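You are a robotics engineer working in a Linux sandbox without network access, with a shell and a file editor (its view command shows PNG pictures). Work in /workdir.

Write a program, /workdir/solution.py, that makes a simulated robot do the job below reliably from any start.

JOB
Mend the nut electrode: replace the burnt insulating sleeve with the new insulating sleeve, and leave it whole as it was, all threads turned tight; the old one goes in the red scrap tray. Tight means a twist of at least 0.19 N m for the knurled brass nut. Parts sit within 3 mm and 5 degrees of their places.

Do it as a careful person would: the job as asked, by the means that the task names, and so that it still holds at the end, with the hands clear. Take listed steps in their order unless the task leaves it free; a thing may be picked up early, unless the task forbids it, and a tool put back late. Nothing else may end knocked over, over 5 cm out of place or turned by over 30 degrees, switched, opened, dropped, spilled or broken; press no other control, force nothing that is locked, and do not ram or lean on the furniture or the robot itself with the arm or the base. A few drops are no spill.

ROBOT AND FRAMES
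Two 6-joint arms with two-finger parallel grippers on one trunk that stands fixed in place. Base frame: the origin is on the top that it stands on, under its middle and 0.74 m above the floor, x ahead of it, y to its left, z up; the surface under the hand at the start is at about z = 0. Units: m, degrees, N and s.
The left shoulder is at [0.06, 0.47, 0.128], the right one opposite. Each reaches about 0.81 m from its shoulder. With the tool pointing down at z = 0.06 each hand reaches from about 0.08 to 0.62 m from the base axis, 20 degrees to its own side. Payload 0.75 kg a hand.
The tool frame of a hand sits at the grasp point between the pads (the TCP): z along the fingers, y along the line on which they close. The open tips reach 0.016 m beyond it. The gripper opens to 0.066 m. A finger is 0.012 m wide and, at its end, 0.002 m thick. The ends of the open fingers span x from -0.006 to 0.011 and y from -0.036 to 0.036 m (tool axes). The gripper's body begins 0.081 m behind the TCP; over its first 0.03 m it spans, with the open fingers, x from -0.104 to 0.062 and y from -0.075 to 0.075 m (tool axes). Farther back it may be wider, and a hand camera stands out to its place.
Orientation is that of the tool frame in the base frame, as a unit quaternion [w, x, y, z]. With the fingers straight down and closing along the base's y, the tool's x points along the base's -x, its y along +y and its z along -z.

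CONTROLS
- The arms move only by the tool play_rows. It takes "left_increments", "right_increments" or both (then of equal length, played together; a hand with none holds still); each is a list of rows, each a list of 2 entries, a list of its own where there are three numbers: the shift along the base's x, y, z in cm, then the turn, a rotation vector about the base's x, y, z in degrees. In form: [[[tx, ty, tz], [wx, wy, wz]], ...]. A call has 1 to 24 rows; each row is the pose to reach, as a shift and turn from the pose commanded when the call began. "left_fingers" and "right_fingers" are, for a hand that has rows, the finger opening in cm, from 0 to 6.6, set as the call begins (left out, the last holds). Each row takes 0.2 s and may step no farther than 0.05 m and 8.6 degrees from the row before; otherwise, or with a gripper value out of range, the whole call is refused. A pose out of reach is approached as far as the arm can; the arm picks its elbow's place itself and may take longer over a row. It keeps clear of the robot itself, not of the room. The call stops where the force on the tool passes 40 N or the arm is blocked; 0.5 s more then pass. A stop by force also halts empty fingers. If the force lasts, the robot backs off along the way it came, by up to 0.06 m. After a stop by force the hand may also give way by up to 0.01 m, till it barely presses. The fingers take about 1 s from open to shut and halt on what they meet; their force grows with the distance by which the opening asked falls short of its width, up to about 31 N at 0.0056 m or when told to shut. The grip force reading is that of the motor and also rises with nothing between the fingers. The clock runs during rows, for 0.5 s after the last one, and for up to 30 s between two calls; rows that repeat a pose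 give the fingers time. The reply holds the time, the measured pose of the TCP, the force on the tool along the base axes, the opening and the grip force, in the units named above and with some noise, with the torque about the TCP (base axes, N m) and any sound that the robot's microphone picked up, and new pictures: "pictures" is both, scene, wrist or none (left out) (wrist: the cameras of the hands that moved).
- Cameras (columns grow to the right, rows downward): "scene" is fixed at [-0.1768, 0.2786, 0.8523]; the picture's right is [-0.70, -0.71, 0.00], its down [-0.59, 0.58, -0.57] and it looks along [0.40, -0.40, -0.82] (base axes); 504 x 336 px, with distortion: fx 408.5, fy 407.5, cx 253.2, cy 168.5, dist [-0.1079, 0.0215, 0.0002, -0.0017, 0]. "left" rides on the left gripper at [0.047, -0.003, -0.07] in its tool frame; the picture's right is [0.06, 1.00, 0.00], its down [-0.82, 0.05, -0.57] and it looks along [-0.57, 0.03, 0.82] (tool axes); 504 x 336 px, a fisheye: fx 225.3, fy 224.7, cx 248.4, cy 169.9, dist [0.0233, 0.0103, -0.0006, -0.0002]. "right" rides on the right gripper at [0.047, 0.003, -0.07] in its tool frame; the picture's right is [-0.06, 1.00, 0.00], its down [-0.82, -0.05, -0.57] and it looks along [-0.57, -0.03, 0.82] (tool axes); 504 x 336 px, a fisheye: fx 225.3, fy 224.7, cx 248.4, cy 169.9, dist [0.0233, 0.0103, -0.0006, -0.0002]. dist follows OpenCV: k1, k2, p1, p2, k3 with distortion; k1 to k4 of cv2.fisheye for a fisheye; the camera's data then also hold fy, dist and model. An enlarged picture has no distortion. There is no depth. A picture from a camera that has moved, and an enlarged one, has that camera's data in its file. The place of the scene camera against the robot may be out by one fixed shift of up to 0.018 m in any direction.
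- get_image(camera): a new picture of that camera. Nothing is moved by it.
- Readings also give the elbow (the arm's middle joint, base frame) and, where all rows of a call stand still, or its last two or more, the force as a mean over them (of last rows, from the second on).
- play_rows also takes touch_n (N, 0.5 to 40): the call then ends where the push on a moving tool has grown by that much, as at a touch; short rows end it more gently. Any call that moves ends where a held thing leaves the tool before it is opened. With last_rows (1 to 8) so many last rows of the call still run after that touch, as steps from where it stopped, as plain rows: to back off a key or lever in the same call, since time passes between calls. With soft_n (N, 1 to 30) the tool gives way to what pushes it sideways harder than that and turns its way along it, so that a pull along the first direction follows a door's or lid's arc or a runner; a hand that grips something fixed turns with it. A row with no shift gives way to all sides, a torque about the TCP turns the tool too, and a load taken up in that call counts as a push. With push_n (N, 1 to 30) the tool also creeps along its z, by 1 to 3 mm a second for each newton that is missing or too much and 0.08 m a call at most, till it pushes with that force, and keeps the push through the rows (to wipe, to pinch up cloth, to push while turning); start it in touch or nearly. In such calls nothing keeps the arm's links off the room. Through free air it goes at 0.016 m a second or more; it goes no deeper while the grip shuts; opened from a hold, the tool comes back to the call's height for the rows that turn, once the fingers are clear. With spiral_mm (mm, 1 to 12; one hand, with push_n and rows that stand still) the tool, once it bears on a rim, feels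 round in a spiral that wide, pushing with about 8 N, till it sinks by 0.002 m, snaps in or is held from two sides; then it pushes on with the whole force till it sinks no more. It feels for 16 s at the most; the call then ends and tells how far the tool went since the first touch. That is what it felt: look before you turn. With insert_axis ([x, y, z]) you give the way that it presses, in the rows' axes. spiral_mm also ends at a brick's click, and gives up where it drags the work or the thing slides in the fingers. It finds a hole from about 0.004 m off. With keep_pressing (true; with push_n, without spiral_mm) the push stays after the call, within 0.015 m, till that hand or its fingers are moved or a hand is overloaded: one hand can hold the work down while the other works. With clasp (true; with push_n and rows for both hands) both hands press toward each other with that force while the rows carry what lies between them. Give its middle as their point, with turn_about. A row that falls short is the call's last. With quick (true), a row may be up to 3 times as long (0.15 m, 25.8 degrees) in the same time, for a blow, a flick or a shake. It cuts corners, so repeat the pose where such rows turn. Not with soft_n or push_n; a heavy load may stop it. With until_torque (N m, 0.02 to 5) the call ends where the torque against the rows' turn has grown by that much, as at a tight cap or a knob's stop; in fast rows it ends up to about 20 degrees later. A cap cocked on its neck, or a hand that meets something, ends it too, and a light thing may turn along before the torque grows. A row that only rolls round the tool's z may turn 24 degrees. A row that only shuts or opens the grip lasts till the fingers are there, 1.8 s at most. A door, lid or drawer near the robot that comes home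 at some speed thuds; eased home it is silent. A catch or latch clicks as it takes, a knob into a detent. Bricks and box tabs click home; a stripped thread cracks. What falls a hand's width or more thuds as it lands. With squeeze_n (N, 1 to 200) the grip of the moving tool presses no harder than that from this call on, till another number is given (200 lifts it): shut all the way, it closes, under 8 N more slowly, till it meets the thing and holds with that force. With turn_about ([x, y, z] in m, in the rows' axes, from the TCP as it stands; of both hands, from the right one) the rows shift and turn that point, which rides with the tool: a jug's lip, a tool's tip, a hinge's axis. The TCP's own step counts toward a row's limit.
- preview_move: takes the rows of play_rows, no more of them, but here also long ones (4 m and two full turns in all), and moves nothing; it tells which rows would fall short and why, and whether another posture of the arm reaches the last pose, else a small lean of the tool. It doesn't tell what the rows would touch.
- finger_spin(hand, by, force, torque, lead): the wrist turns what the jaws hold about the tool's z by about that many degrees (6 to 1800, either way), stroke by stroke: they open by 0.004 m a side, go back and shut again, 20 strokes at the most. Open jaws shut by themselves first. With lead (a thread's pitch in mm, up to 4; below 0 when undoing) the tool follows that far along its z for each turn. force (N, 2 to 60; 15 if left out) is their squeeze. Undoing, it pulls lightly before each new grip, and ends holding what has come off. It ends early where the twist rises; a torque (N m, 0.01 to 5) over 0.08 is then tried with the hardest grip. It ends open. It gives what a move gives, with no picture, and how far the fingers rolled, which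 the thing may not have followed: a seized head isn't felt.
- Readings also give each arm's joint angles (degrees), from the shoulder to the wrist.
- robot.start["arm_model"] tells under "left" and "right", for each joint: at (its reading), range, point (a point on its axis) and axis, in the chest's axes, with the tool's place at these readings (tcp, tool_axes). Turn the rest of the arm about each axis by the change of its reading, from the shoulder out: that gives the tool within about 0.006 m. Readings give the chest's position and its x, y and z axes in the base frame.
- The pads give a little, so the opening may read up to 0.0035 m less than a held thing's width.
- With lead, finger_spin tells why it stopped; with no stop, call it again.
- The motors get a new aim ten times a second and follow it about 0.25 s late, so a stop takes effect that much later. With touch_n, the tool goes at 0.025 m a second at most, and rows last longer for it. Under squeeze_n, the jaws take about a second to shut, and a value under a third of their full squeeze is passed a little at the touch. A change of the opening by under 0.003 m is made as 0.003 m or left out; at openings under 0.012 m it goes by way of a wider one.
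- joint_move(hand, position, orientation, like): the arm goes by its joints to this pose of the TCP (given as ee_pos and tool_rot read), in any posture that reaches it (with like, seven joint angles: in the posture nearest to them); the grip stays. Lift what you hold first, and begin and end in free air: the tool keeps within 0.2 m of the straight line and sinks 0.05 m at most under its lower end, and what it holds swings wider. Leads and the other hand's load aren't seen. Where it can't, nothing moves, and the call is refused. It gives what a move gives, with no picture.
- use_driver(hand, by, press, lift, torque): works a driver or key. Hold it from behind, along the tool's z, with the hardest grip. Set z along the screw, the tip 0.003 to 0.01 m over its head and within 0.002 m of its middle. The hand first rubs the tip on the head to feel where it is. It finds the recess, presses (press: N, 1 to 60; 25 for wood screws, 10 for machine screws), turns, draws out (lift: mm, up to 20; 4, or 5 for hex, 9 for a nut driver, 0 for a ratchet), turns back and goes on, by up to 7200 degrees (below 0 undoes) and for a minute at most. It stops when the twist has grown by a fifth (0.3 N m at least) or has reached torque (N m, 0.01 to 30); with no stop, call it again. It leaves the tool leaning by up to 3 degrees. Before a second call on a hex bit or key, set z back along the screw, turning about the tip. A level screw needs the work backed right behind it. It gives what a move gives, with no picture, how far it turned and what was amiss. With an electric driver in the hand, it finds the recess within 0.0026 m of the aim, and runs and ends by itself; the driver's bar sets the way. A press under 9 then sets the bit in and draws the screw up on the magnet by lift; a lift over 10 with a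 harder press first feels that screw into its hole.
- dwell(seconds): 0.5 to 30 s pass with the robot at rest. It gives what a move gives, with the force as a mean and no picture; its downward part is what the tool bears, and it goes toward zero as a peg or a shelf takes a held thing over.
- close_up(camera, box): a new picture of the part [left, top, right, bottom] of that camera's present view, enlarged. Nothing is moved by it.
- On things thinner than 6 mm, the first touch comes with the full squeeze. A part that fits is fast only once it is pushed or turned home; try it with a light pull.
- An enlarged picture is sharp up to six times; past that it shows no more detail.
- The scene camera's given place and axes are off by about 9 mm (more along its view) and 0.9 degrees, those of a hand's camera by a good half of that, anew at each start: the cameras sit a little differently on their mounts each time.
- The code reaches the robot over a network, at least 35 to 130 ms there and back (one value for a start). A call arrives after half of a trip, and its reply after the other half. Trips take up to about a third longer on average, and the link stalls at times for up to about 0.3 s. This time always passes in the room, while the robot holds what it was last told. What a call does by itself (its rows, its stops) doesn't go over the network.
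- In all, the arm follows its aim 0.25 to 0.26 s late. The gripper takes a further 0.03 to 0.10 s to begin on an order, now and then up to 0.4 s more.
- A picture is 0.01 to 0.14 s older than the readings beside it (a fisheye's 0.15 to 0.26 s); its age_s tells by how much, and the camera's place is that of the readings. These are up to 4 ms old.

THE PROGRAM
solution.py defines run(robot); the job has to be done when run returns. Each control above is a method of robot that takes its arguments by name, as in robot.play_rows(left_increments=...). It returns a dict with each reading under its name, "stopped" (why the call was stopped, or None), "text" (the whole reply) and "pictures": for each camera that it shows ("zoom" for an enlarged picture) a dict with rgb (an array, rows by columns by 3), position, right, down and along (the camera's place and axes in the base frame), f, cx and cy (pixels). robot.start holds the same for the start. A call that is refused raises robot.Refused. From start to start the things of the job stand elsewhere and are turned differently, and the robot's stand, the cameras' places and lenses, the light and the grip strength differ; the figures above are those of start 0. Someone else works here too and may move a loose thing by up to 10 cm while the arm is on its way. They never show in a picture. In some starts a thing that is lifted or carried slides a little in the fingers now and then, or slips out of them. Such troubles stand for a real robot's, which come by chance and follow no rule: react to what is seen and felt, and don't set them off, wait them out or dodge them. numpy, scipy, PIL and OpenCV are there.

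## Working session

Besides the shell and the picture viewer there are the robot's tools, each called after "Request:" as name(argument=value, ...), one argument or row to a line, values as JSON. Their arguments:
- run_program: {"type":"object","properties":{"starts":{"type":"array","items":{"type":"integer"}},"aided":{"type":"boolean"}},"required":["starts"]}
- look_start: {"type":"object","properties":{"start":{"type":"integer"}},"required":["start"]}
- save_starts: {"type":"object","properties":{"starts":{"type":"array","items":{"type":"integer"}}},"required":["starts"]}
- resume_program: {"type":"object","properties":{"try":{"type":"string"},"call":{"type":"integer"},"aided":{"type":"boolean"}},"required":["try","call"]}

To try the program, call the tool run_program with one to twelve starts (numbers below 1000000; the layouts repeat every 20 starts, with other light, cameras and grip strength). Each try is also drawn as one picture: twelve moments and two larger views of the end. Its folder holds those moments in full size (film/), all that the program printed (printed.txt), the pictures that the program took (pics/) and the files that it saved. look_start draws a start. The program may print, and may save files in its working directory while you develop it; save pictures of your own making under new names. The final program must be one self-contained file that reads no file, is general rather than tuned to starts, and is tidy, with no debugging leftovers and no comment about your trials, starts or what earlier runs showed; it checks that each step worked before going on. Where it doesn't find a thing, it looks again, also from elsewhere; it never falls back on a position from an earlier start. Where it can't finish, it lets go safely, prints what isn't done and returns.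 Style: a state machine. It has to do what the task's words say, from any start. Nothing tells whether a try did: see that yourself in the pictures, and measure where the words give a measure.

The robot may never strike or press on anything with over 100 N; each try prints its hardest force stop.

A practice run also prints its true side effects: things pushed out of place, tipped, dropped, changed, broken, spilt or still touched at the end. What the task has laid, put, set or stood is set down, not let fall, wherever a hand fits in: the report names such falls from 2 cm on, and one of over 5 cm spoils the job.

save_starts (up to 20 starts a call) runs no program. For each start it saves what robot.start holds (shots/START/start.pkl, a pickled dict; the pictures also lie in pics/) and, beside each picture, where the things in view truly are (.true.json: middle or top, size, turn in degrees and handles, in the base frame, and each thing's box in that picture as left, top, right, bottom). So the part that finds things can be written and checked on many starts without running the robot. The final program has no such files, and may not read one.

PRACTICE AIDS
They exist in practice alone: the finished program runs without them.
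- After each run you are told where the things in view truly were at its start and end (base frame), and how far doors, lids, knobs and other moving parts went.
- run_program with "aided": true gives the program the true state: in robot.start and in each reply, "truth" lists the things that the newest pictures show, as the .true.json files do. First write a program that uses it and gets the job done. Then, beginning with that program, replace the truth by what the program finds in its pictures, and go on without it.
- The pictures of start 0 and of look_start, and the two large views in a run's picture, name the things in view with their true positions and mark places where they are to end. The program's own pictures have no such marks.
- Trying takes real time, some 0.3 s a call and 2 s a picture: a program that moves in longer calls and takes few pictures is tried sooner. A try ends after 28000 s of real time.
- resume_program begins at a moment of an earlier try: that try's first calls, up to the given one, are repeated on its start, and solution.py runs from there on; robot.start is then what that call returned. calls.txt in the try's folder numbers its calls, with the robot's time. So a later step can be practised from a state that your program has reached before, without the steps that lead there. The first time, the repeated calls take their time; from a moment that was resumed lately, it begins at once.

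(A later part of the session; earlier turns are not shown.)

```bash
cd /workdir && wc -l src/*.py && cat src/00_head.py src/10_shapes.py src/15_models.py
```

```text
  106 src/00_head.py
  117 src/10_shapes.py
   80 src/15_models.py
  167 src/20_vision.py
   91 src/25_scan.py
   64 src/30_chain.py
  267 src/40_arm.py
  124 src/50_bench.py
  203 src/55_eye.py
  230 src/60_hand.py
  369 src/70_job.py
 1818 total
"""Mend the nut electrode: take it apart, swap the burnt sleeve for the new one, and rebuild it.

Things are found by colour and measured by fitting their shapes to enlarged hand-camera pictures.
The electrode's base plate serves to calibrate each arm. A state machine picks the next step
from what is known to be where, and every step is checked by sight or by feel.
"""

from collections import Counter

import cv2
import numpy as np
from scipy.spatial import ConvexHull
from scipy.spatial.transform import Rotation

MM = 0.001
DEG = np.pi / 180
UP = np.array([0.0, 0.0, 1.0])


# ---------------------------------------------------------------- rigid motions

def frame(place=(0, 0, 0), axes=None):
    pose = np.eye(4)
    pose[:3, 3] = place
    if axes is not None:
        pose[:3, :3] = axes
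    return pose


def turn(vector):
    return Rotation.from_rotvec(vector).as_matrix()


def turn_vector(axes):
    return Rotation.from_matrix(axes).as_rotvec()


def inverse(pose):
    return frame(-pose[:3, :3].T @ pose[:3, 3], pose[:3, :3].T)


def carry(pose, points):
    return np.asarray(points, float) @ pose[:3, :3].T + pose[:3, 3]


def shifted(pose, shift):
    return frame(pose[:3, 3] + shift, pose[:3, :3])


def nudged(pose, step):
    """The pose after a shift and a turn about its own origin, both in the outer axes."""
    return frame(pose[:3, 3] + step[:3], turn(step[3:]) @ pose[:3, :3])


def swung(pose, pivot, vector):
    """The pose after a turn about a point."""
    return frame(pivot, turn(vector)) @ shifted(pose, -pivot)


def step_between(start, end):
    return np.r_[end[:3, 3] - start[:3, 3], turn_vector(end[:3, :3] @ start[:3, :3].T)]


def unit(vectors):
    return vectors / (np.linalg.norm(vectors, axis=-1, keepdims=True) + 1e-12)


def swing(a, b):
    """The smallest rotation that takes direction a to direction b."""
    axis = np.cross(a, b)
    return turn(unit(axis) * np.arctan2(np.linalg.norm(axis), np.dot(a, b)))


def lean(pose):
    return np.arccos(np.clip(pose[2, 2], -1, 1))


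def upright(pose):
    return lean(pose) < 7 * DEG


def straightened(pose, height):
    """A pose that is nearly upright, set straight at that height; any other as it is."""
    return frame(np.r_[pose[:2, 3], height]) if upright(pose) else pose


def bearing(direction):
    return np.arctan2(direction[1], direction[0])


def level(angle):
    """The level direction with this heading."""
    return np.array([np.cos(angle), np.sin(angle), 0.0])


def flat_distance(a, b):
    return np.linalg.norm((np.asarray(a) - b)[..., :2], axis=-1)


def circle(radius, count=12):
    angles = np.arange(count) * 2 * np.pi / count
    return radius * np.c_[np.cos(angles), np.sin(angles), np.zeros(count)]


def drum(radius, bottom, top):
    return np.vstack([circle(radius) + UP * z for z in (bottom, top)])

# ---------------------------------------------------------------- solid shapes

class Lathe:
    """A solid of revolution. Its profile runs anticlockwise through (radius, height) in mm;
    a third entry of 0 marks a corner that shows no edge."""

    def __init__(self, profile, at=(0, 0)):
        self.a = np.array([p[:2] for p in profile], float) * MM
        self.b = np.roll(self.a, -1, axis=0)
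        self.crisp = [p[0] > 0 and (len(p) < 3 or bool(p[2])) for p in profile]
        self.normal = unit((self.b - self.a)[:, ::-1] * [1, -1])
        self.at = np.array([at[0], at[1], 0.0]) * MM

    def outline(self, eye, spacing):
        """Points on its edges and silhouette, their tangents, and the way out of the solid."""
        eye = eye - self.at
        pieces = []
        for i, (a, b) in enumerate(zip(self.a, self.b)):
            if self.crisp[i]:
                count = max(16, int(2 * np.pi * a[0] / spacing))
                angle = np.arange(count) * 2 * np.pi / count
                radial = np.c_[np.cos(angle), np.sin(angle), np.zeros(count)]
                out = unit(self.normal[i] + self.normal[i - 1])
                pieces.append((radial * a[0] + UP * a[1], np.cross(UP, radial),
                               radial * out[0] + UP * out[1]))
            nr, nz = self.normal[i]
            count = int(np.linalg.norm(b - a) / spacing)
            if nr > 0.3 and count:
                cosine = (nr * a[0] + nz * (a[1] - eye[2])) / (nr * np.hypot(*eye[:2]) + 1e-12)
                for side in (1, -1) if abs(cosine) < 1 else ():
                    angle = np.arctan2(eye[1], eye[0]) + side * np.arccos(cosine)
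                    basis = np.array([[np.cos(angle), np.sin(angle), 0], UP])
                    along = (np.arange(count)[:, None] + 0.5) / count
                    pieces.append(((a + along * (b - a)) @ basis,
                                   np.tile(unit(b - a) @ basis, (count, 1)),
                                   np.tile(self.normal[i] @ basis, (count, 1))))
        points, tangents, outward = (np.vstack(p) for p in zip(*pieces))
        return points + self.at, tangents, outward

    def hides(self, eye, points):
        eye = eye - self.at
        ray = points - self.at - eye
        hidden = np.zeros(len(points), bool)
        flat2 = ray[:, 0] ** 2 + ray[:, 1] ** 2
        flat1 = ray[:, :2] @ eye[:2]
        flat0 = eye[:2] @ eye[:2]
        with np.errstate(all="ignore"):
            for (r0, z0), (r1, z1) in zip(self.a, self.b):
                if abs(z1 - z0) < 1e-5:
                    t = (z0 - eye[2]) / ray[:, 2]
                    radius = np.sqrt(flat2 * t * t + 2 * flat1 * t + flat0)
                    hidden |= (t > 0) & (t < 1) & (radius >= min(r0, r1)) & (radius <= max(r0, r1))
                elif max(r0, r1) > 0:
                    slope = (r1 - r0) / (z1 - z0)
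                    base, rate = r0 + slope * (eye[2] - z0), slope * ray[:, 2]
                    qa, qb, qc = flat2 - rate ** 2, flat1 - base * rate, flat0 - base ** 2
                    root = np.sqrt(qb * qb - qa * qc)
                    for t in ((-qb - root) / qa, (-qb + root) / qa):
                        z = eye[2] + t * ray[:, 2]
                        hidden |= (t > 0) & (t < 1) & (z >= min(z0, z1)) & (z <= max(z0, z1))
        return hidden


class Block:
    """A convex solid, given by its corners in mm and by the index pairs of the edges it shows.
    With a rounding it is that much bigger, and only its silhouette counts."""

    def __init__(self, corners, edges=(), rounding=0.0):
        self.corners = np.array(corners, float) * MM
        self.faces = ConvexHull(self.corners).equations
        self.edges = edges
        self.rounding = rounding * MM

    def outline(self, eye, spacing):
        pieces = [(np.zeros((0, 3)),) * 3]
        for i, j in self.edges:
            a, b = self.corners[i], self.corners[j]
            touching = self.faces[np.abs(self.faces @ np.r_[(a + b) / 2, 1]) < 1e-6]
            out = unit(touching[:, :3].sum(0))
            if self.rounding:
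                facing = touching @ np.r_[eye, 1] > 0
                if facing.all() or not facing.any():
                    continue
                grazed = unit(np.cross(b - a, eye - a))
                out = grazed * np.sign(grazed @ out)
            count = max(2, int(np.linalg.norm(b - a) / spacing))
            along = 0.05 + 0.9 * (np.arange(count)[:, None] + 0.5) / count
            pieces.append((a + along * (b - a) + out * self.rounding,
                           np.tile(unit(b - a), (count, 1)), np.tile(out, (count, 1))))
        return tuple(np.vstack(p) for p in zip(*pieces))

    def hides(self, eye, points):
        start = self.faces @ np.r_[eye, 1]
        rate = (points - eye) @ self.faces[:, :3].T
        with np.errstate(all="ignore"):
            t = -start / rate
        enter = np.where(rate < 0, t, 0).max(1)
        leave = np.where(rate >= 0, t, 1).min(1)
        return np.maximum(enter, 0) < np.minimum(leave, 1)


def prism(polygon, bottom, top, levels=(0, 1), rounding=0.0):
    n = len(polygon)
    corners = [(x, y, z) for z in (bottom, top) for x, y in polygon]
    edges = [(k * n + i, k * n + (i + 1) % n) for k in levels for i in range(n)]
    return Block(corners, edges, rounding)


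def hexagon(radius, start, at=(0, 0)):
    angles = (start + 60 * np.arange(6)) * DEG
    return np.c_[np.cos(angles), np.sin(angles)] * radius + at


def rectangle(x, y):
    return [(x, y), (-x, y), (-x, -y), (x, -y)]


# ---------------------------------------------------------------- the things of the job (mm)

def base_shapes():
    shapes = [prism(rectangle(42.4, 57.5), 2.5, 10.3, rounding=2.5),
              prism(hexagon(25.9, 0), 12, 25.4, levels=(1,)),
              Lathe([(0, 25.4), (19.9, 25.4, 0), (19.9, 50.1), (16.7, 50.1, 0), (16.7, 69), (15.7, 70, 0),
                     (10.6, 70, 0), (9.8, 69.2), (9.8, 50, 0), (0, 50)])]
    for at in rectangle(34, 49):
        shapes += [Lathe([(0, 12), (4.73, 12, 0), (4.73, 14.9), (4, 15.4, 0), (0, 15.4)], at),
                   prism(hexagon(2.26, 0, at), 14.4, 15.42, levels=(1,))]
    return shapes


def finger_shapes(opening):
    corners = np.array([(8.7, 0, 16.4), (-1.2, 0, 16.4), (8.7, 1.5, 16.4), (15.3, 20.7, -22),
                        (-15.3, 3.9, -22), (15.3, 3.9, -22), (-1.2, 1.5, 16.4), (-15.3, 19, -22)])
    corners[:, 1] += opening / MM / 2
    return [Block(corners * [1, side, 1], [(0, 1), (0, 2), (2, 3), (1, 4)]) for side in (1, -1)]


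def hand_points(opening):
    """Points on the fingers, the camera, the gripper's body and the wrist (tool frame)."""
    half = opening / MM / 2
    fingers = [(x, side * (half + y), z) for side in (1, -1) for z, width, y in
               ((16, 8, 2), (-3, 12, 12), (-22, 15, 21), (-50, 20, 32)) for x in (-width, width)]
    camera = [(x, y, -60) for x in (40, 65) for y in (-22, 0, 22)]
    body = [(x, y, -81) for x in np.linspace(-104, 62, 8) for y in np.linspace(-75, 75, 7)]
    return np.vstack([fingers, camera, body, drum(60, -140, -200)]) * MM


BASE = base_shapes()
BODY_TOP = 70 * MM
PLATE = np.array([45, 60, 12]) * MM
TRAY_INSIDE = np.array([57, 57, 4]) * MM
HOLDER_FLOOR = 4 * MM
THREAD_PITCH = 1.5 * MM
THREAD_LENGTH = 6 * MM

RING = [(14.1, 1.2, 0), (14.8, 0), (25.2, 0, 0), (26.15, 1), (26.15, 12.1), (25.2, 13.1, 0),
        (15.1, 13.1), (14.1, 12.1, 0)]
NUT = [(16.9, 1.6), (18.2, 0, 0), (21.2, 0, 0), (22.25, 1), (22.3, 18.6, 0), (21.55, 20), (14.95, 20.1),
       (14.2, 19.2, 0), (14.2, 13.5, 0), (16.9, 13.5, 0)]
HEAD = [(9.9, 0), (16.35, 1), (16.35, 3.25), (13.6, 3.25, 0), (13.6, 33.2), (12.75, 34.1), (5.8, 34.1),
        (5.5, 33.3, 0), (5.5, 25, 0), (9.9, 25, 0)]
PIN = [(0, 0), (5, 0, 0), (6.05, 1.1), (6.05, 19.8, 0), (9, 19.8), (9, 25.35), (4.5, 25.35, 0),
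       (4.5, 49.7, 0), (2, 55.9), (0, 55.9)]
NEW_SLEEVE = [(6.4, 0, 0), (9.07, 0.5), (9.07, 37), (7.2, 37.8), (6.4, 37.3, 0)]
OLD_SLEEVE = [(6.4, 0, 0), (9, 0.5), (9, 37.2), (8.2, 38, 0), (7.1, 38, 0), (6.35, 37.3)]
HOLDER = [(0, 0), (22, 0), (22, 4), (16, 4), (16, 20.6), (6.7, 20.6), (6.7, 4, 0), (0, 4)]
TRAY = [(0, 0), (72, 0), (72, 30), (70, 30), (70, 4), (0, 4)]


class Thing:
    """A loose, roughly round thing, and the leans (degrees) at which it can come to rest.
    A part of the electrode also has (in mm) the height of its seat, the height above its foot
    at which it is pinched, its width there, and the depth of any knurl."""

    def __init__(self, name, colour, profile, leans=(0,), seat=0, pinch=0, width=0, knurl=0):
        self.name, self.colour, self.leans = name, colour, leans
        self.shapes = [Lathe(profile)]
        self.radius, self.height = self.shapes[0].a.max(0)
        self.seat, self.pinch, self.width, self.knurl = np.array([seat, pinch, width, knurl]) * MM
        self.middle = UP * self.height / 2
        self.pose = None

    def outline(self, margin=0.0):
        return drum(self.radius + margin, 0, self.height)

    def span(self, pose):
        """The heights of its lowest and highest points."""
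        heights = carry(pose, self.outline())[:, 2]
        return heights.min(), heights.max()

    def rests(self, leans):
        """The poses in which it can rest at these leans, with its middle over the origin."""
        for angle in leans:
            for yaw in range(0, 360, 15) if angle == 90 else [0]:
                pose = frame(axes=turn(UP * yaw * DEG) @ turn([0, angle * DEG, 0]))
                yield shifted(pose, -np.r_[carry(pose, self.middle)[:2], self.span(pose)[0]])
```

```bash
cd /workdir && cat src/70_job.py
```

```text
# ---------------------------------------------------------------- the job

STROKE = 320 * DEG
TIGHT_TWIST = 0.27
FARTHEST = 0.57
ASKEW = 22 * DEG
TRIES = 8


class Job:
    """The state machine. Each state is a method that returns the next state, or None at the end."""

    def __init__(self, robot):
        self.robot, self.bench = robot, Bench()
        self.hands = [Hand(robot, side, self.bench) for side in SIDES]
        self.asleep, self.uncalibrated = list(self.hands), list(self.hands)
        self.hand, self.part = self.hands[0], None
        self.tight, self.inspected = True, False

    def run(self):
        state, tries = self.choose, Counter()
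        while state:
            tries[state, self.part] += state != self.choose
            if tries[state, self.part] > TRIES:
                state = self.finish
            try:
                state = state()
            except (Trouble, self.robot.Refused) as trouble:
                print(f"{state.__name__}: {trouble}")
                if isinstance(trouble, Missing):
                    self.bench.forget(trouble.thing)
                state = self.report if state == self.finish else self.recover

    def choose(self):
        """Pick the next step from what is where."""
        bench = self.bench
        if self.uncalibrated:
            return self.wake if self.asleep else self.calibrate
        if self.missing():
            return self.search
        if self.hand.load:
            self.part = self.hand.load
            return self.destination()
        if bench.old in bench.stack:
            self.part = bench.stack[-1]
            return self.unscrew if self.part is bench.nut else self.take_off
        if bench.nut in bench.stack and not self.tight:
            self.part = bench.nut
            return self.tighten
        self.part = self.wanted_next() if bench.scrapped() else bench.old
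        if self.part:
            return self.pick_up
        return self.finish if self.inspected else self.inspect

    def destination(self):
        """The state that puts the load where it belongs now, as far as the hand can."""
        bench, hand = self.bench, self.hand
        if hand.load is bench.old and hand.reach(bench.tray.pose[:3, 3]) < FARTHEST:
            return self.scrap
        if hand.load is self.wanted_next() and abs(hand.askew) < ASKEW:
            return self.fit
        if hand.load is bench.pin and hand.reach(bench.holder.pose[:3, 3]) < FARTHEST:
            return self.park if hand.quarter_turns else self.holster
        return self.park

    def missing(self):
        return [thing for thing in self.bench.things
                if self.bench.pose_of(thing) is None and thing is not self.hand.load]

    def wanted_next(self):
        """The part that belongs on the electrode next, once the burnt sleeve is out."""
        stack, mended = self.bench.stack, self.bench.mended
        return mended[len(stack)] if stack == mended[:len(stack)] != mended else None

    def use(self, hand):
        """Make this the working hand, with the other one out of the way."""
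        if hand is not self.hand:
            self.hand.retire()
            self.hand = hand
            hand.move(hand.lookout(*LOOKOUTS[0]))
        return hand

    def hand_for(self, *places):
        """The hand with least far to stretch for these places; the working one if there is little in it."""
        stretches = [hand.reach(places).max() - 0.015 * (hand is self.hand) for hand in self.hands]
        return self.use(self.hands[np.argmin(stretches)])

    # ---- states: finding out what is where

    def wake(self):
        """Draw a hand back out of the other's way."""
        hand = self.hand = self.asleep[0]
        hand.anchor()
        hand.move(hand.nearest_lookout)
        hand.move(hand.lookout(*LOOKOUTS[-1]))
        self.asleep.remove(hand)
        return self.choose

    def calibrate(self):
        """Find the electrode with one hand, calibrate that hand on it, and survey its side of the table."""
        hand, bench = self.use(self.uncalibrated[0]), self.bench
        for opening in (0.04, 0.025, 0.055):
            hand.grip(opening)
            if hand.measure_fingers():
                break
        for lookout in LOOKOUTS:
            hand.move(hand.lookout(*lookout), fingers=WIDEST)
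            if hand.find_base():
                break
        else:
            raise Trouble("the electrode is nowhere to be seen")
        outward = hand.outward(bench.axis())
        above = bench.axis(bench.top() + 0.05) - level(outward) * max(hand.reach(bench.axis()) - 0.52, 0)
        for twist in (-55 * DEG, 55 * DEG):
            hand.move(pointing_down(above, outward + twist))
            hand.recalibrate(roughly=True)
        for lookout in LOOKOUTS[:3]:
            hand.move(hand.lookout(*lookout))
            hand.look_round()
        self.uncalibrated.remove(hand)
        return self.choose

    def search(self):
        """Look for what is missing: on the electrode, and then from more and more places."""
        for part in filter(self.bench.goes_on_top, self.missing()):
            if not self.hand.load and self.on_electrode(part):
                return self.choose
        hands = sorted(self.hands, key=lambda hand: hand is not self.hand)
        for hand in hands[:1] if self.hand.load else hands:
            self.use(hand).travel(hand.nearest_lookout, **({} if hand.load else {"fingers": WIDEST}))
            for lookout in [hand.nearest_lookout] + [hand.lookout(*lookout) for lookout in LOOKOUTS]:
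                hand.move(lookout)
                hand.look_round()
                if not self.missing():
                    return self.choose
        raise Trouble("can't find the " + " and the ".join(thing.name for thing in self.missing()))

    def on_electrode(self, part):
        """See whether a missing part has come to rest on the electrode, and note how."""
        bench, hand = self.bench, self.hand_for(self.bench.axis())
        over = pointing_down(bench.axis(), hand.outward(bench.axis()))
        hand.travel(tips_at(over, bench.top() + part.height + 0.014), fingers=WIDEST)
        hand.recalibrate()
        seen = part.pose = hand.find_on_electrode(part)
        if seen is not None and lean(seen) < 3 * DEG and flat_distance(seen[:3, 3], bench.axis()) < 2.5 * MM:
            if part.seat - 3 * MM < seen[2, 3] < bench.rest(part)[2] + 2.5 * MM:
                bench.put_on(part)
        return seen is not None

    def inspect(self):
        """Look the tray and the burnt sleeve up afresh, so that the end is judged by what is there."""
        self.hand_for(self.bench.tray.pose[:3, 3])
        self.bench.forget(self.bench.tray)
        self.bench.forget(self.bench.old)
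        self.inspected = True
        return self.choose

    # ---- states: taking apart

    def take_off(self):
        """Take hold of the top part on the electrode."""
        bench, part = self.bench, self.part
        holder = {bench.pin: bench.holder, bench.old: bench.tray}.get(part)
        goal = holder.pose[:3, 3] if holder else bench.axis()
        hand = self.hand_for(bench.axis(), goal)
        hand.shut_on(part, hand.reach_for(part, goal))
        return self.lift_clear

    def lift_clear(self):
        """Draw the held part straight up off the electrode."""
        bench, hand, part = self.bench, self.hand, self.part
        bench.forget(part)
        if part is not bench.old:
            hand.measure_load()
        guides = [below.seat + below.height for below in bench.stack if below is not bench.pin]
        if part is bench.head:
            guides.append(bench.top() - 0.008)
        hand.draw_out(bench.axis(), max([BODY_TOP] + guides) + 2 * MM)
        hand.move(hand.placing(bench.axis(bench.top() + MARGIN), heading(hand.tool)))
        return self.choose

    def unscrew(self):
        """Turn the nut stroke by stroke till it lifts off its thread."""
        bench, nut = self.bench, self.bench.nut
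        hand = self.hand_for(bench.axis())
        height, self.tight = self.nut_height(), False
        for _ in range(8):
            self.grip_nut(-STROKE / 2, height)
            hand.roll(20 * DEG)
            hand.roll(STROKE - 20 * DEG)
            height = min(height + THREAD_PITCH * STROKE / (2 * np.pi), nut.seat + THREAD_LENGTH)
            if height > nut.seat + 0.6 * THREAD_LENGTH and hand.slide_to(bench.axis(hand.foot[2] + 7 * MM)):
                return self.lift_clear
            hand.let_go()
        raise Trouble("the nut doesn't come off")

    def nut_height(self):
        """Bring the open fingers over the nut, and see how high on its thread it stands."""
        bench, hand, nut = self.bench, self.hand, self.bench.nut
        hand.travel(pointing_down(bench.axis(0.115), hand.outward(bench.axis())), fingers=0.06)
        hand.recalibrate()
        seen = hand.measure(nut, frame(bench.axis(nut.seat + THREAD_LENGTH / 2)), 2 * MM, depth=3 * MM)
        if seen is None:
            raise Missing(nut)
        return np.clip(seen[2, 3], nut.seat, nut.seat + THREAD_LENGTH)

    def grip_nut(self, roll, height):
        """Grip the nut at this height on its thread, with the wrist at this angle."""
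        bench, hand = self.bench, self.hand
        hand.roll(roll - hand.rolled)
        goal = pointing_down(bench.axis(height + bench.nut.pinch + PADS[2]), heading(hand.tool))
        if hand.tool[2, 3] > goal[2, 3] + 6 * MM:
            hand.glide(goal, TIPS)
        hand.settle(goal, TIPS)
        hand.shut_on(bench.nut, frame(bench.axis(height)))

    # ---- states: putting aside

    def park(self):
        """Put the load on a free spot of the table."""
        hand = self.hand
        spot = self.bench.free_spot(hand, 0.06 * (abs(hand.askew) > ASKEW))
        hand.hover(spot, OVER_ALL)
        hand.measure_load()
        hand.glance()
        hand.hover(spot, MARGIN)
        hand.set_down(spot)
        return self.leave(0.0)

    def leave(self, floor):
        """Let go of the load, and see that it stays where it was put."""
        hand, part = self.hand, self.part
        part.pose = straightened(hand.tool @ hand.hold, floor)
        hand.let_go()
        hand.back_off(part.span(part.pose)[1])
        hand.locate(part, 5 * MM)
        return self.choose

    def holster(self):
        """Stand the pin in its holder."""
        hand, holder = self.hand, self.bench.holder
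        hand.hover(carry(holder.pose, UP * HOLDER_FLOOR), OVER_ALL)
        hand.glance()
        for _ in range(3):
            hand.hover(carry(holder.pose, UP * HOLDER_FLOOR), holder.height + MARGIN)
            hand.measure_load()
            if flat_distance(hand.foot, hand.locate(holder, 14 * MM)[:3, 3]) < 5 * MM:
                break
        hand.press_home(carry(holder.pose, UP * HOLDER_FLOOR))
        return self.leave(HOLDER_FLOOR)

    def scrap(self):
        """Put the burnt sleeve in the tray."""
        hand, tray = self.hand, self.bench.tray
        middle = carry(tray.pose, UP * TRAY_INSIDE[2])
        spot = middle + level(hand.outward(middle)) * np.clip(0.3 - hand.reach(middle), 0, 0.03)
        hand.hover(spot, tray.height + MARGIN)
        hand.measure_load()
        around = spot + circle(0.016, 24)
        around = around[hand.in_sight(around)]
        if hand.scan().shows("red", around).sum() < max(0.75 * len(around), 5):
            raise Missing(tray)
        hand.set_down(spot)
        self.part.pose = straightened(hand.tool @ hand.hold, spot[2])
        hand.let_go()
        hand.back_off(self.part.height + spot[2])
        return self.choose

    # ---- states: putting together

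    def pick_up(self):
        """Take a part from where it stands or lies."""
        bench, part = self.bench, self.part
        goal = bench.tray.pose[:3, 3] if part is bench.old else bench.rest(part)
        places = [part.pose[:3, 3], goal]
        direct = upright(part.pose) and any(hand.reach(places).max() < FARTHEST for hand in self.hands)
        hand = self.hand_for(*places) if direct else self.hand_for(places[0])
        pose = hand.reach_for(part, goal)
        hand.shut_on(part, pose)
        if flat_distance(pose[:3, 3], bench.axis()) < 0.02:
            return self.lift_clear
        bench.forget(part)
        if part is bench.pin and upright(pose):
            hand.draw_out(pose[:3, 3], bench.holder.height + 2 * MM)
        hand.rise(MARGIN)
        return self.choose

    def fit(self):
        """Put the load in its place on the electrode."""
        bench, hand, part = self.bench, self.hand, self.part
        hand.hover(bench.rest(part), bench.top() + MARGIN)
        hand.recalibrate()
        hand.measure_load()
        hand.press_home(bench.rest(part))
        bench.put_on(part)
        hand.let_go()
        hand.back_off(bench.rest(part)[2] + part.height)
        seen = hand.measure(part, frame(bench.rest(part)), 2 * MM, 1.5 * DEG)
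        if seen is None or np.linalg.norm(seen[:3, 3] - bench.rest(part)) > 3 * MM:
            raise Missing(part)
        return self.choose

    def tighten(self):
        """Run the nut down in steps shorter than the rise of the twist at its seat, and turn it tight."""
        bench, nut = self.bench, self.bench.nut
        hand = self.hand_for(bench.axis())
        height, free, tight = self.nut_height(), [0.1] * 3, False
        for _ in range(8):
            self.grip_nut(STROKE / 2, height)
            hand.step(hand.tool, TIPS, -2 * MM)
            rises = [0.0]
            while not tight and hand.rolled > -STROKE / 2 and self.off_axis() < 5 * MM:
                running = len(rises) > 4 and rises[-1] < 0.09
                hand.roll(-(18 if running else 3) * DEG)
                rises.append(hand.twist - np.median(free))
                if running:
                    free.append(hand.twist)
                tight = len(rises) > 2 and max(np.mean(rises[-3:]), rises[-1] / 1.6) > TIGHT_TWIST
            height = max(height - THREAD_PITCH * (STROKE / 2 - hand.rolled) / (2 * np.pi), nut.seat)
            hand.let_go()
            if tight:
                break
        hand.rise(0.035)
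        hand.roll(-hand.rolled)
        self.tight = tight and self.nut_height() < nut.seat + 2.5 * MM
        if not self.tight:
            raise Trouble("the nut isn't tight on its seat")
        return self.choose

    def off_axis(self):
        return flat_distance(carry(self.hand.tool, TIPS), self.bench.axis())

    # ---- states: trouble, and the end

    def recover(self):
        """After trouble, let go of anything that isn't carried, and take the hand up into free air."""
        bench, hand = self.bench, self.hand
        clear = bench.top() + MARGIN if self.off_axis() < 0.05 else OVER_ALL
        carried = hand.load and hand.load not in bench.stack and hand.holds(hand.load)
        if carried and hand.foot[2] < clear:
            carried = hand.glide(shifted(hand.tool, UP * (clear - hand.foot[2])), PADS, force=12.0)
        if not carried:
            hand.let_go()
            hand.back_off(max(clear, hand.tool[2, 3] - 0.03))
        if hand.adrift:
            hand.travel(hand.nearest_lookout)
            hand.anchor()
        return self.choose

    def finish(self):
        """Put down whatever is still held, and take the hand away."""
        if self.hand.load:
            self.part = self.hand.load
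            self.park()
        self.hand.retire()
        return self.report

    def report(self):
        bench = self.bench
        undone = [f"the {part.name} isn't fitted" for part in bench.mended if part not in bench.stack]
        undone += ["the burnt sleeve isn't seen in the tray"] * (not bench.scrapped())
        undone += ["the nut isn't tight"] * (not self.tight)
        print("Not done: " + "; ".join(undone) if undone else "The electrode is mended.")


def run(robot):
    Job(robot).run()
```

```bash
cd /workdir && cat src/55_eye.py
```

```text
# ---------------------------------------------------------------- looking

PADS = np.array([3.5, 0, 11.4]) * MM
TIPS = np.array([0, 0, 16.4]) * MM
FAIR_FIT, GOOD_FIT = 0.55, 0.7


class Eye(Arm):
    """An arm that looks at the things on the bench, and at its load, with its hand camera."""

    def __init__(self, robot, side, bench):
        super().__init__(robot, side, bench.calibration)
        self.bench = bench
        self.load, self.hold = None, None
        self.tint = None

    def zoom(self, points, margin=6):
        """An enlarged picture from the hand camera that holds these points."""
        pixels = self.lens.project(carry(inverse(self.camera), points))
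        low = np.clip(pixels.min(0) - margin, 0, self.lens.size - 40)
        high = np.clip(pixels.max(0) + margin, low + 40, self.lens.size)
        reply = self.robot.close_up(camera=self.side, box=[int(v) for v in np.r_[low, high]])
        return View(reply["pictures"]["zoom"])

    def scan(self):
        view = View(self.robot.get_image(camera=self.side)["pictures"][self.side])
        scan = Scan(view, self.camera, self.tint)
        self.tint = scan.tint
        return scan

    def solids(self, but=()):
        """The fingers, the load, the electrode's base and the things on the bench, in the camera frame."""
        back, tool = inverse(self.camera), inverse(self.mount)
        solids = [(finger_shapes(self.opening), tool), (BASE, back @ self.calibration.electrode)]
        solids += [(thing.shapes, back @ pose) for thing, pose in self.bench.placed(self.bench.tray)]
        if self.load:
            solids.append((self.load.shapes, tool @ self.hold))
        return [(shapes, pose) for shapes, pose in solids if shapes not in but]

    def in_sight(self, points):
        """Which points are in the picture, with nothing known before them."""
        points = carry(inverse(self.camera), points)
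        return self.lens.inside(self.lens.project(points)) & ~hidden_by(self.solids(), points)

    # ---- calibrating

    def measure_fingers(self):
        """Calibrate the camera's mount on the fingers."""
        tips = [(x, side * (self.opening / 2 + 0.012), z)
                for x, z in ((0.01, 0.018), (-0.01, -0.005)) for side in (1, -1)]
        view, guess = self.zoom(carry(self.tool, tips), 14), inverse(self.mount)
        fit = best_of(fit_model(view, finger_shapes(self.opening), guess, spread(5 * MM, 0.4 * DEG),
                                search=0.012, start=shifted(guess, unit(guess[:3, 3]) * depth * MM))
                      for depth in (-6, -3, 0, 3, 6))
        if fit.support > GOOD_FIT:
            self.calibration.update(lambda: inverse(self.mount), fit)
        return fit.support > GOOD_FIT

    def measure_base(self, guess, search, tilts):
        """Calibrate the arm on the electrode's base. False if it does not show there."""
        corners = [(x * MM, y * MM, 0.01) for x, y in rectangle(47, 62)]
        outline = np.vstack([corners, drum(0.02 + search, 0.05, 0.1)])
        view, guess = self.zoom(carry(guess, outline), 6 + search / MM), inverse(self.camera) @ guess
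        stack = [(part.shapes, frame(UP * part.seat)) for part in self.bench.stack]
        others = self.solids([BASE] + [shapes for shapes, _ in stack])
        trust = spread(0.01 + search, 2 * DEG + np.ptp(tilts) * DEG)
        fit = best_of(fit_model(view, BASE, guess, trust, others, search, riders=stack,
                                start=guess @ frame(axes=turn([a * DEG, b * DEG, 0])))
                      for a in tilts for b in tilts)
        if fit.support > 0.65:
            self.calibration.loosen(self.slot)
            self.calibration.update(lambda: inverse(self.camera) @ self.calibration.electrode, fit)
        return fit.support > 0.65

    def find_base(self):
        """Look for the electrode's blue base from where the hand is, and calibrate the arm on it."""
        blobs = [blob for blob in self.scan().blobs("blue") if 0.003 < blob.area(PLATE[2]) < 0.02]
        for blob in sorted(blobs, key=lambda blob: -blob.bordered)[:3]:
            middle, _, along = blob.rectangle(PLATE[2])
            guess = frame(middle, turn(UP * (along % np.pi - np.pi / 2)))
            self.calibration.suppose(guess)
            if self.measure_base(guess, 0.015, (-4, 0, 4)):
                return True
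        return False

    def recalibrate(self, roughly=False):
        """Calibrate the arm anew on the electrode's base, from near by."""
        searches = [(0.003, (0,))] * (not roughly) + [(0.018, (-2, 0, 2))]
        if not any(self.measure_base(self.calibration.electrode, *search) for search in searches):
            raise Trouble("the electrode's base doesn't show")

    # ---- measuring

    def match(self, thing, guesses, search, tilt, depth, enough=FAIR_FIT):
        """A thing's pose, from a picture of the places where it may be; None if it isn't there."""
        outline = thing.outline(search + 0.012 * (thing.knurl > 0))
        view = self.zoom(np.vstack([carry(guess, outline) for guess in guesses]))
        back, others = inverse(self.camera), self.solids([thing.shapes])
        trust = spread([search, search, depth], tilt, back[:3, :3])
        fit = best_of(fit_model(view, thing.shapes, back @ guess, trust, others, search, knurl=thing.knurl)
                      for guess in guesses)
        pose = self.camera @ fit.pose
        return frame(pose[:3, 3], swing(UP, pose[:3, 2])) if fit.support > enough else None

    def measure(self, thing, guess, search, tilt=0.4 * DEG, depth=1.5 * MM, enough=FAIR_FIT):
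        """The same for one place."""
        guesses = [shifted(guess, UP * rise * depth) for rise in (-1.3, 0, 1.3)]
        return self.match(thing, guesses, search, tilt, depth, enough)

    def locate(self, thing, search):
        """Measure a thing where it is taken to be, and note and return its pose."""
        guess = self.bench.pose_of(thing)
        loosely = {} if upright(guess) else {"tilt": 8 * DEG, "depth": 3 * MM}
        seen = self.measure(thing, guess, search, **loosely)
        if seen is None:
            raise Missing(thing)
        pose = straightened(seen, guess[2, 3])
        thing.pose = None if thing in self.bench.stack else pose
        return pose

    def measure_load(self):
        """See how the load sits in the fingers now; it may have slid down or swung between the pads."""
        pose, pads = self.tool @ self.hold, carry(self.tool, PADS)
        seen = self.measure(self.load, pose, 2 * MM, 1.5 * DEG, enough=GOOD_FIT)
        if seen is None:
            guesses = [shifted(swung(pose, pads, self.tool[:3, 1] * angle * DEG), -UP * drop * MM)
                       for angle in range(-24, 25, 8) for drop in range(-5, 21, 5)]
            seen = self.match(self.load, guesses, 4 * MM, 5 * DEG, 3 * MM)
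        if seen is None:
            raise Trouble(f"the {self.load.name} doesn't show in the fingers")
        self.hold = inverse(self.tool) @ seen

    # ---- finding

    def strays(self, thing, scan):
        """The patches of a thing's colour and size that nothing known accounts for, likeliest first."""
        bench, height, ranked = self.bench, thing.height / 2, []
        size = 2 * thing.radius * np.hypot(1.5 * thing.radius, 0.6 * thing.height)
        for blob in scan.blobs(thing.colour):
            misfit, middle = abs(np.log(blob.area(height) / size)), blob.middle(height)
            if (misfit < 1.3 and blob.bordered > 0.25 and bench.room_at(middle) > 0
                    and (thing.pose is None or flat_distance(middle, thing.pose[:3, 3]) < 0.14)
                    and self.in_sight(blob.points(bench.floor(middle) + MM)[::5]).mean() > 0.5):
                ranked.append((misfit - blob.bordered, blob))
        return [blob for _, blob in sorted(ranked, key=lambda entry: entry[0])[:3]]

    def find(self, thing, scan):
        """The pose of a thing that shows where it was not known to be, or None."""
        bench, holder = self.bench, self.bench.holder
        if thing is bench.tray:
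            return self.find_tray(scan)
        if thing is bench.pin and holder.pose is not None:
            seat = shifted(holder.pose, UP * HOLDER_FLOOR)
            elsewhere = thing.pose is None or flat_distance(thing.pose[:3, 3], seat[:3, 3]) > 0.01
            if elsewhere and self.in_sight([carry(seat, UP * 0.045)])[0]:
                if self.measure(thing, seat, 8 * MM, enough=GOOD_FIT) is not None:
                    return seat
        for blob in self.strays(thing, scan):
            floor = bench.floor(blob.middle(thing.height / 2))
            guesses = [shifted(rest, blob.middle(floor + carry(rest, thing.middle)[2]) + UP * floor)
                       for rest in thing.rests(thing.leans if thing.pose is None else thing.leans[:1])]
            tilt = 0.4 * DEG if len(guesses) == 1 else 4 * DEG
            seen = self.match(thing, guesses, 8 * MM, tilt, 3 * MM, 0.62)
            if seen is not None:
                return straightened(seen, floor)
        return None

    def find_tray(self, scan):
        for blob in scan.blobs("red"):
            middle, sides, along = blob.rectangle(self.bench.tray.height / 2)
            if 0.095 < sides[0] < 0.145 and 0.115 < sides[1] < 0.165 and blob.bordered > 0.4:
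                return frame(middle, turn(UP * along))
        return None

    def find_on_electrode(self, part):
        """The pose of a part that has come to rest on the electrode, seated or cocked, or None."""
        heights = np.arange(part.seat, self.bench.top() + 0.005, 0.008)
        for tilts in (np.zeros((1, 3)), np.vstack([circle(12 * DEG, 6), circle(26 * DEG, 10)])):
            guesses = [frame(self.bench.axis(height), turn(tilt)) for height in heights for tilt in tilts]
            seen = self.match(part, guesses, 8 * MM, 8 * DEG, 5 * MM, GOOD_FIT)
            if seen is not None:
                return seen
        return None

    def look_round(self):
        """Look for the loose things in a new picture. True if one of them shows in a new place."""
        bench, scan, news = self.bench, self.scan(), False
        if self.tool[2, 3] > 0.25:
            bench.note_table(scan)
        for thing in bench.things:
            pose = None if thing in bench.stack + [self.load] else self.find(thing, scan)
            if pose is not None:
                news |= thing.pose is None or flat_distance(pose[:3, 3], thing.pose[:3, 3]) > 0.02
                thing.pose = pose
                bench.chart()
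        return news

    def glance(self):
        """Make sure that nothing has been moved, before the hand goes down among the things."""
        if self.look_round():
            raise Trouble("something has been moved")
```

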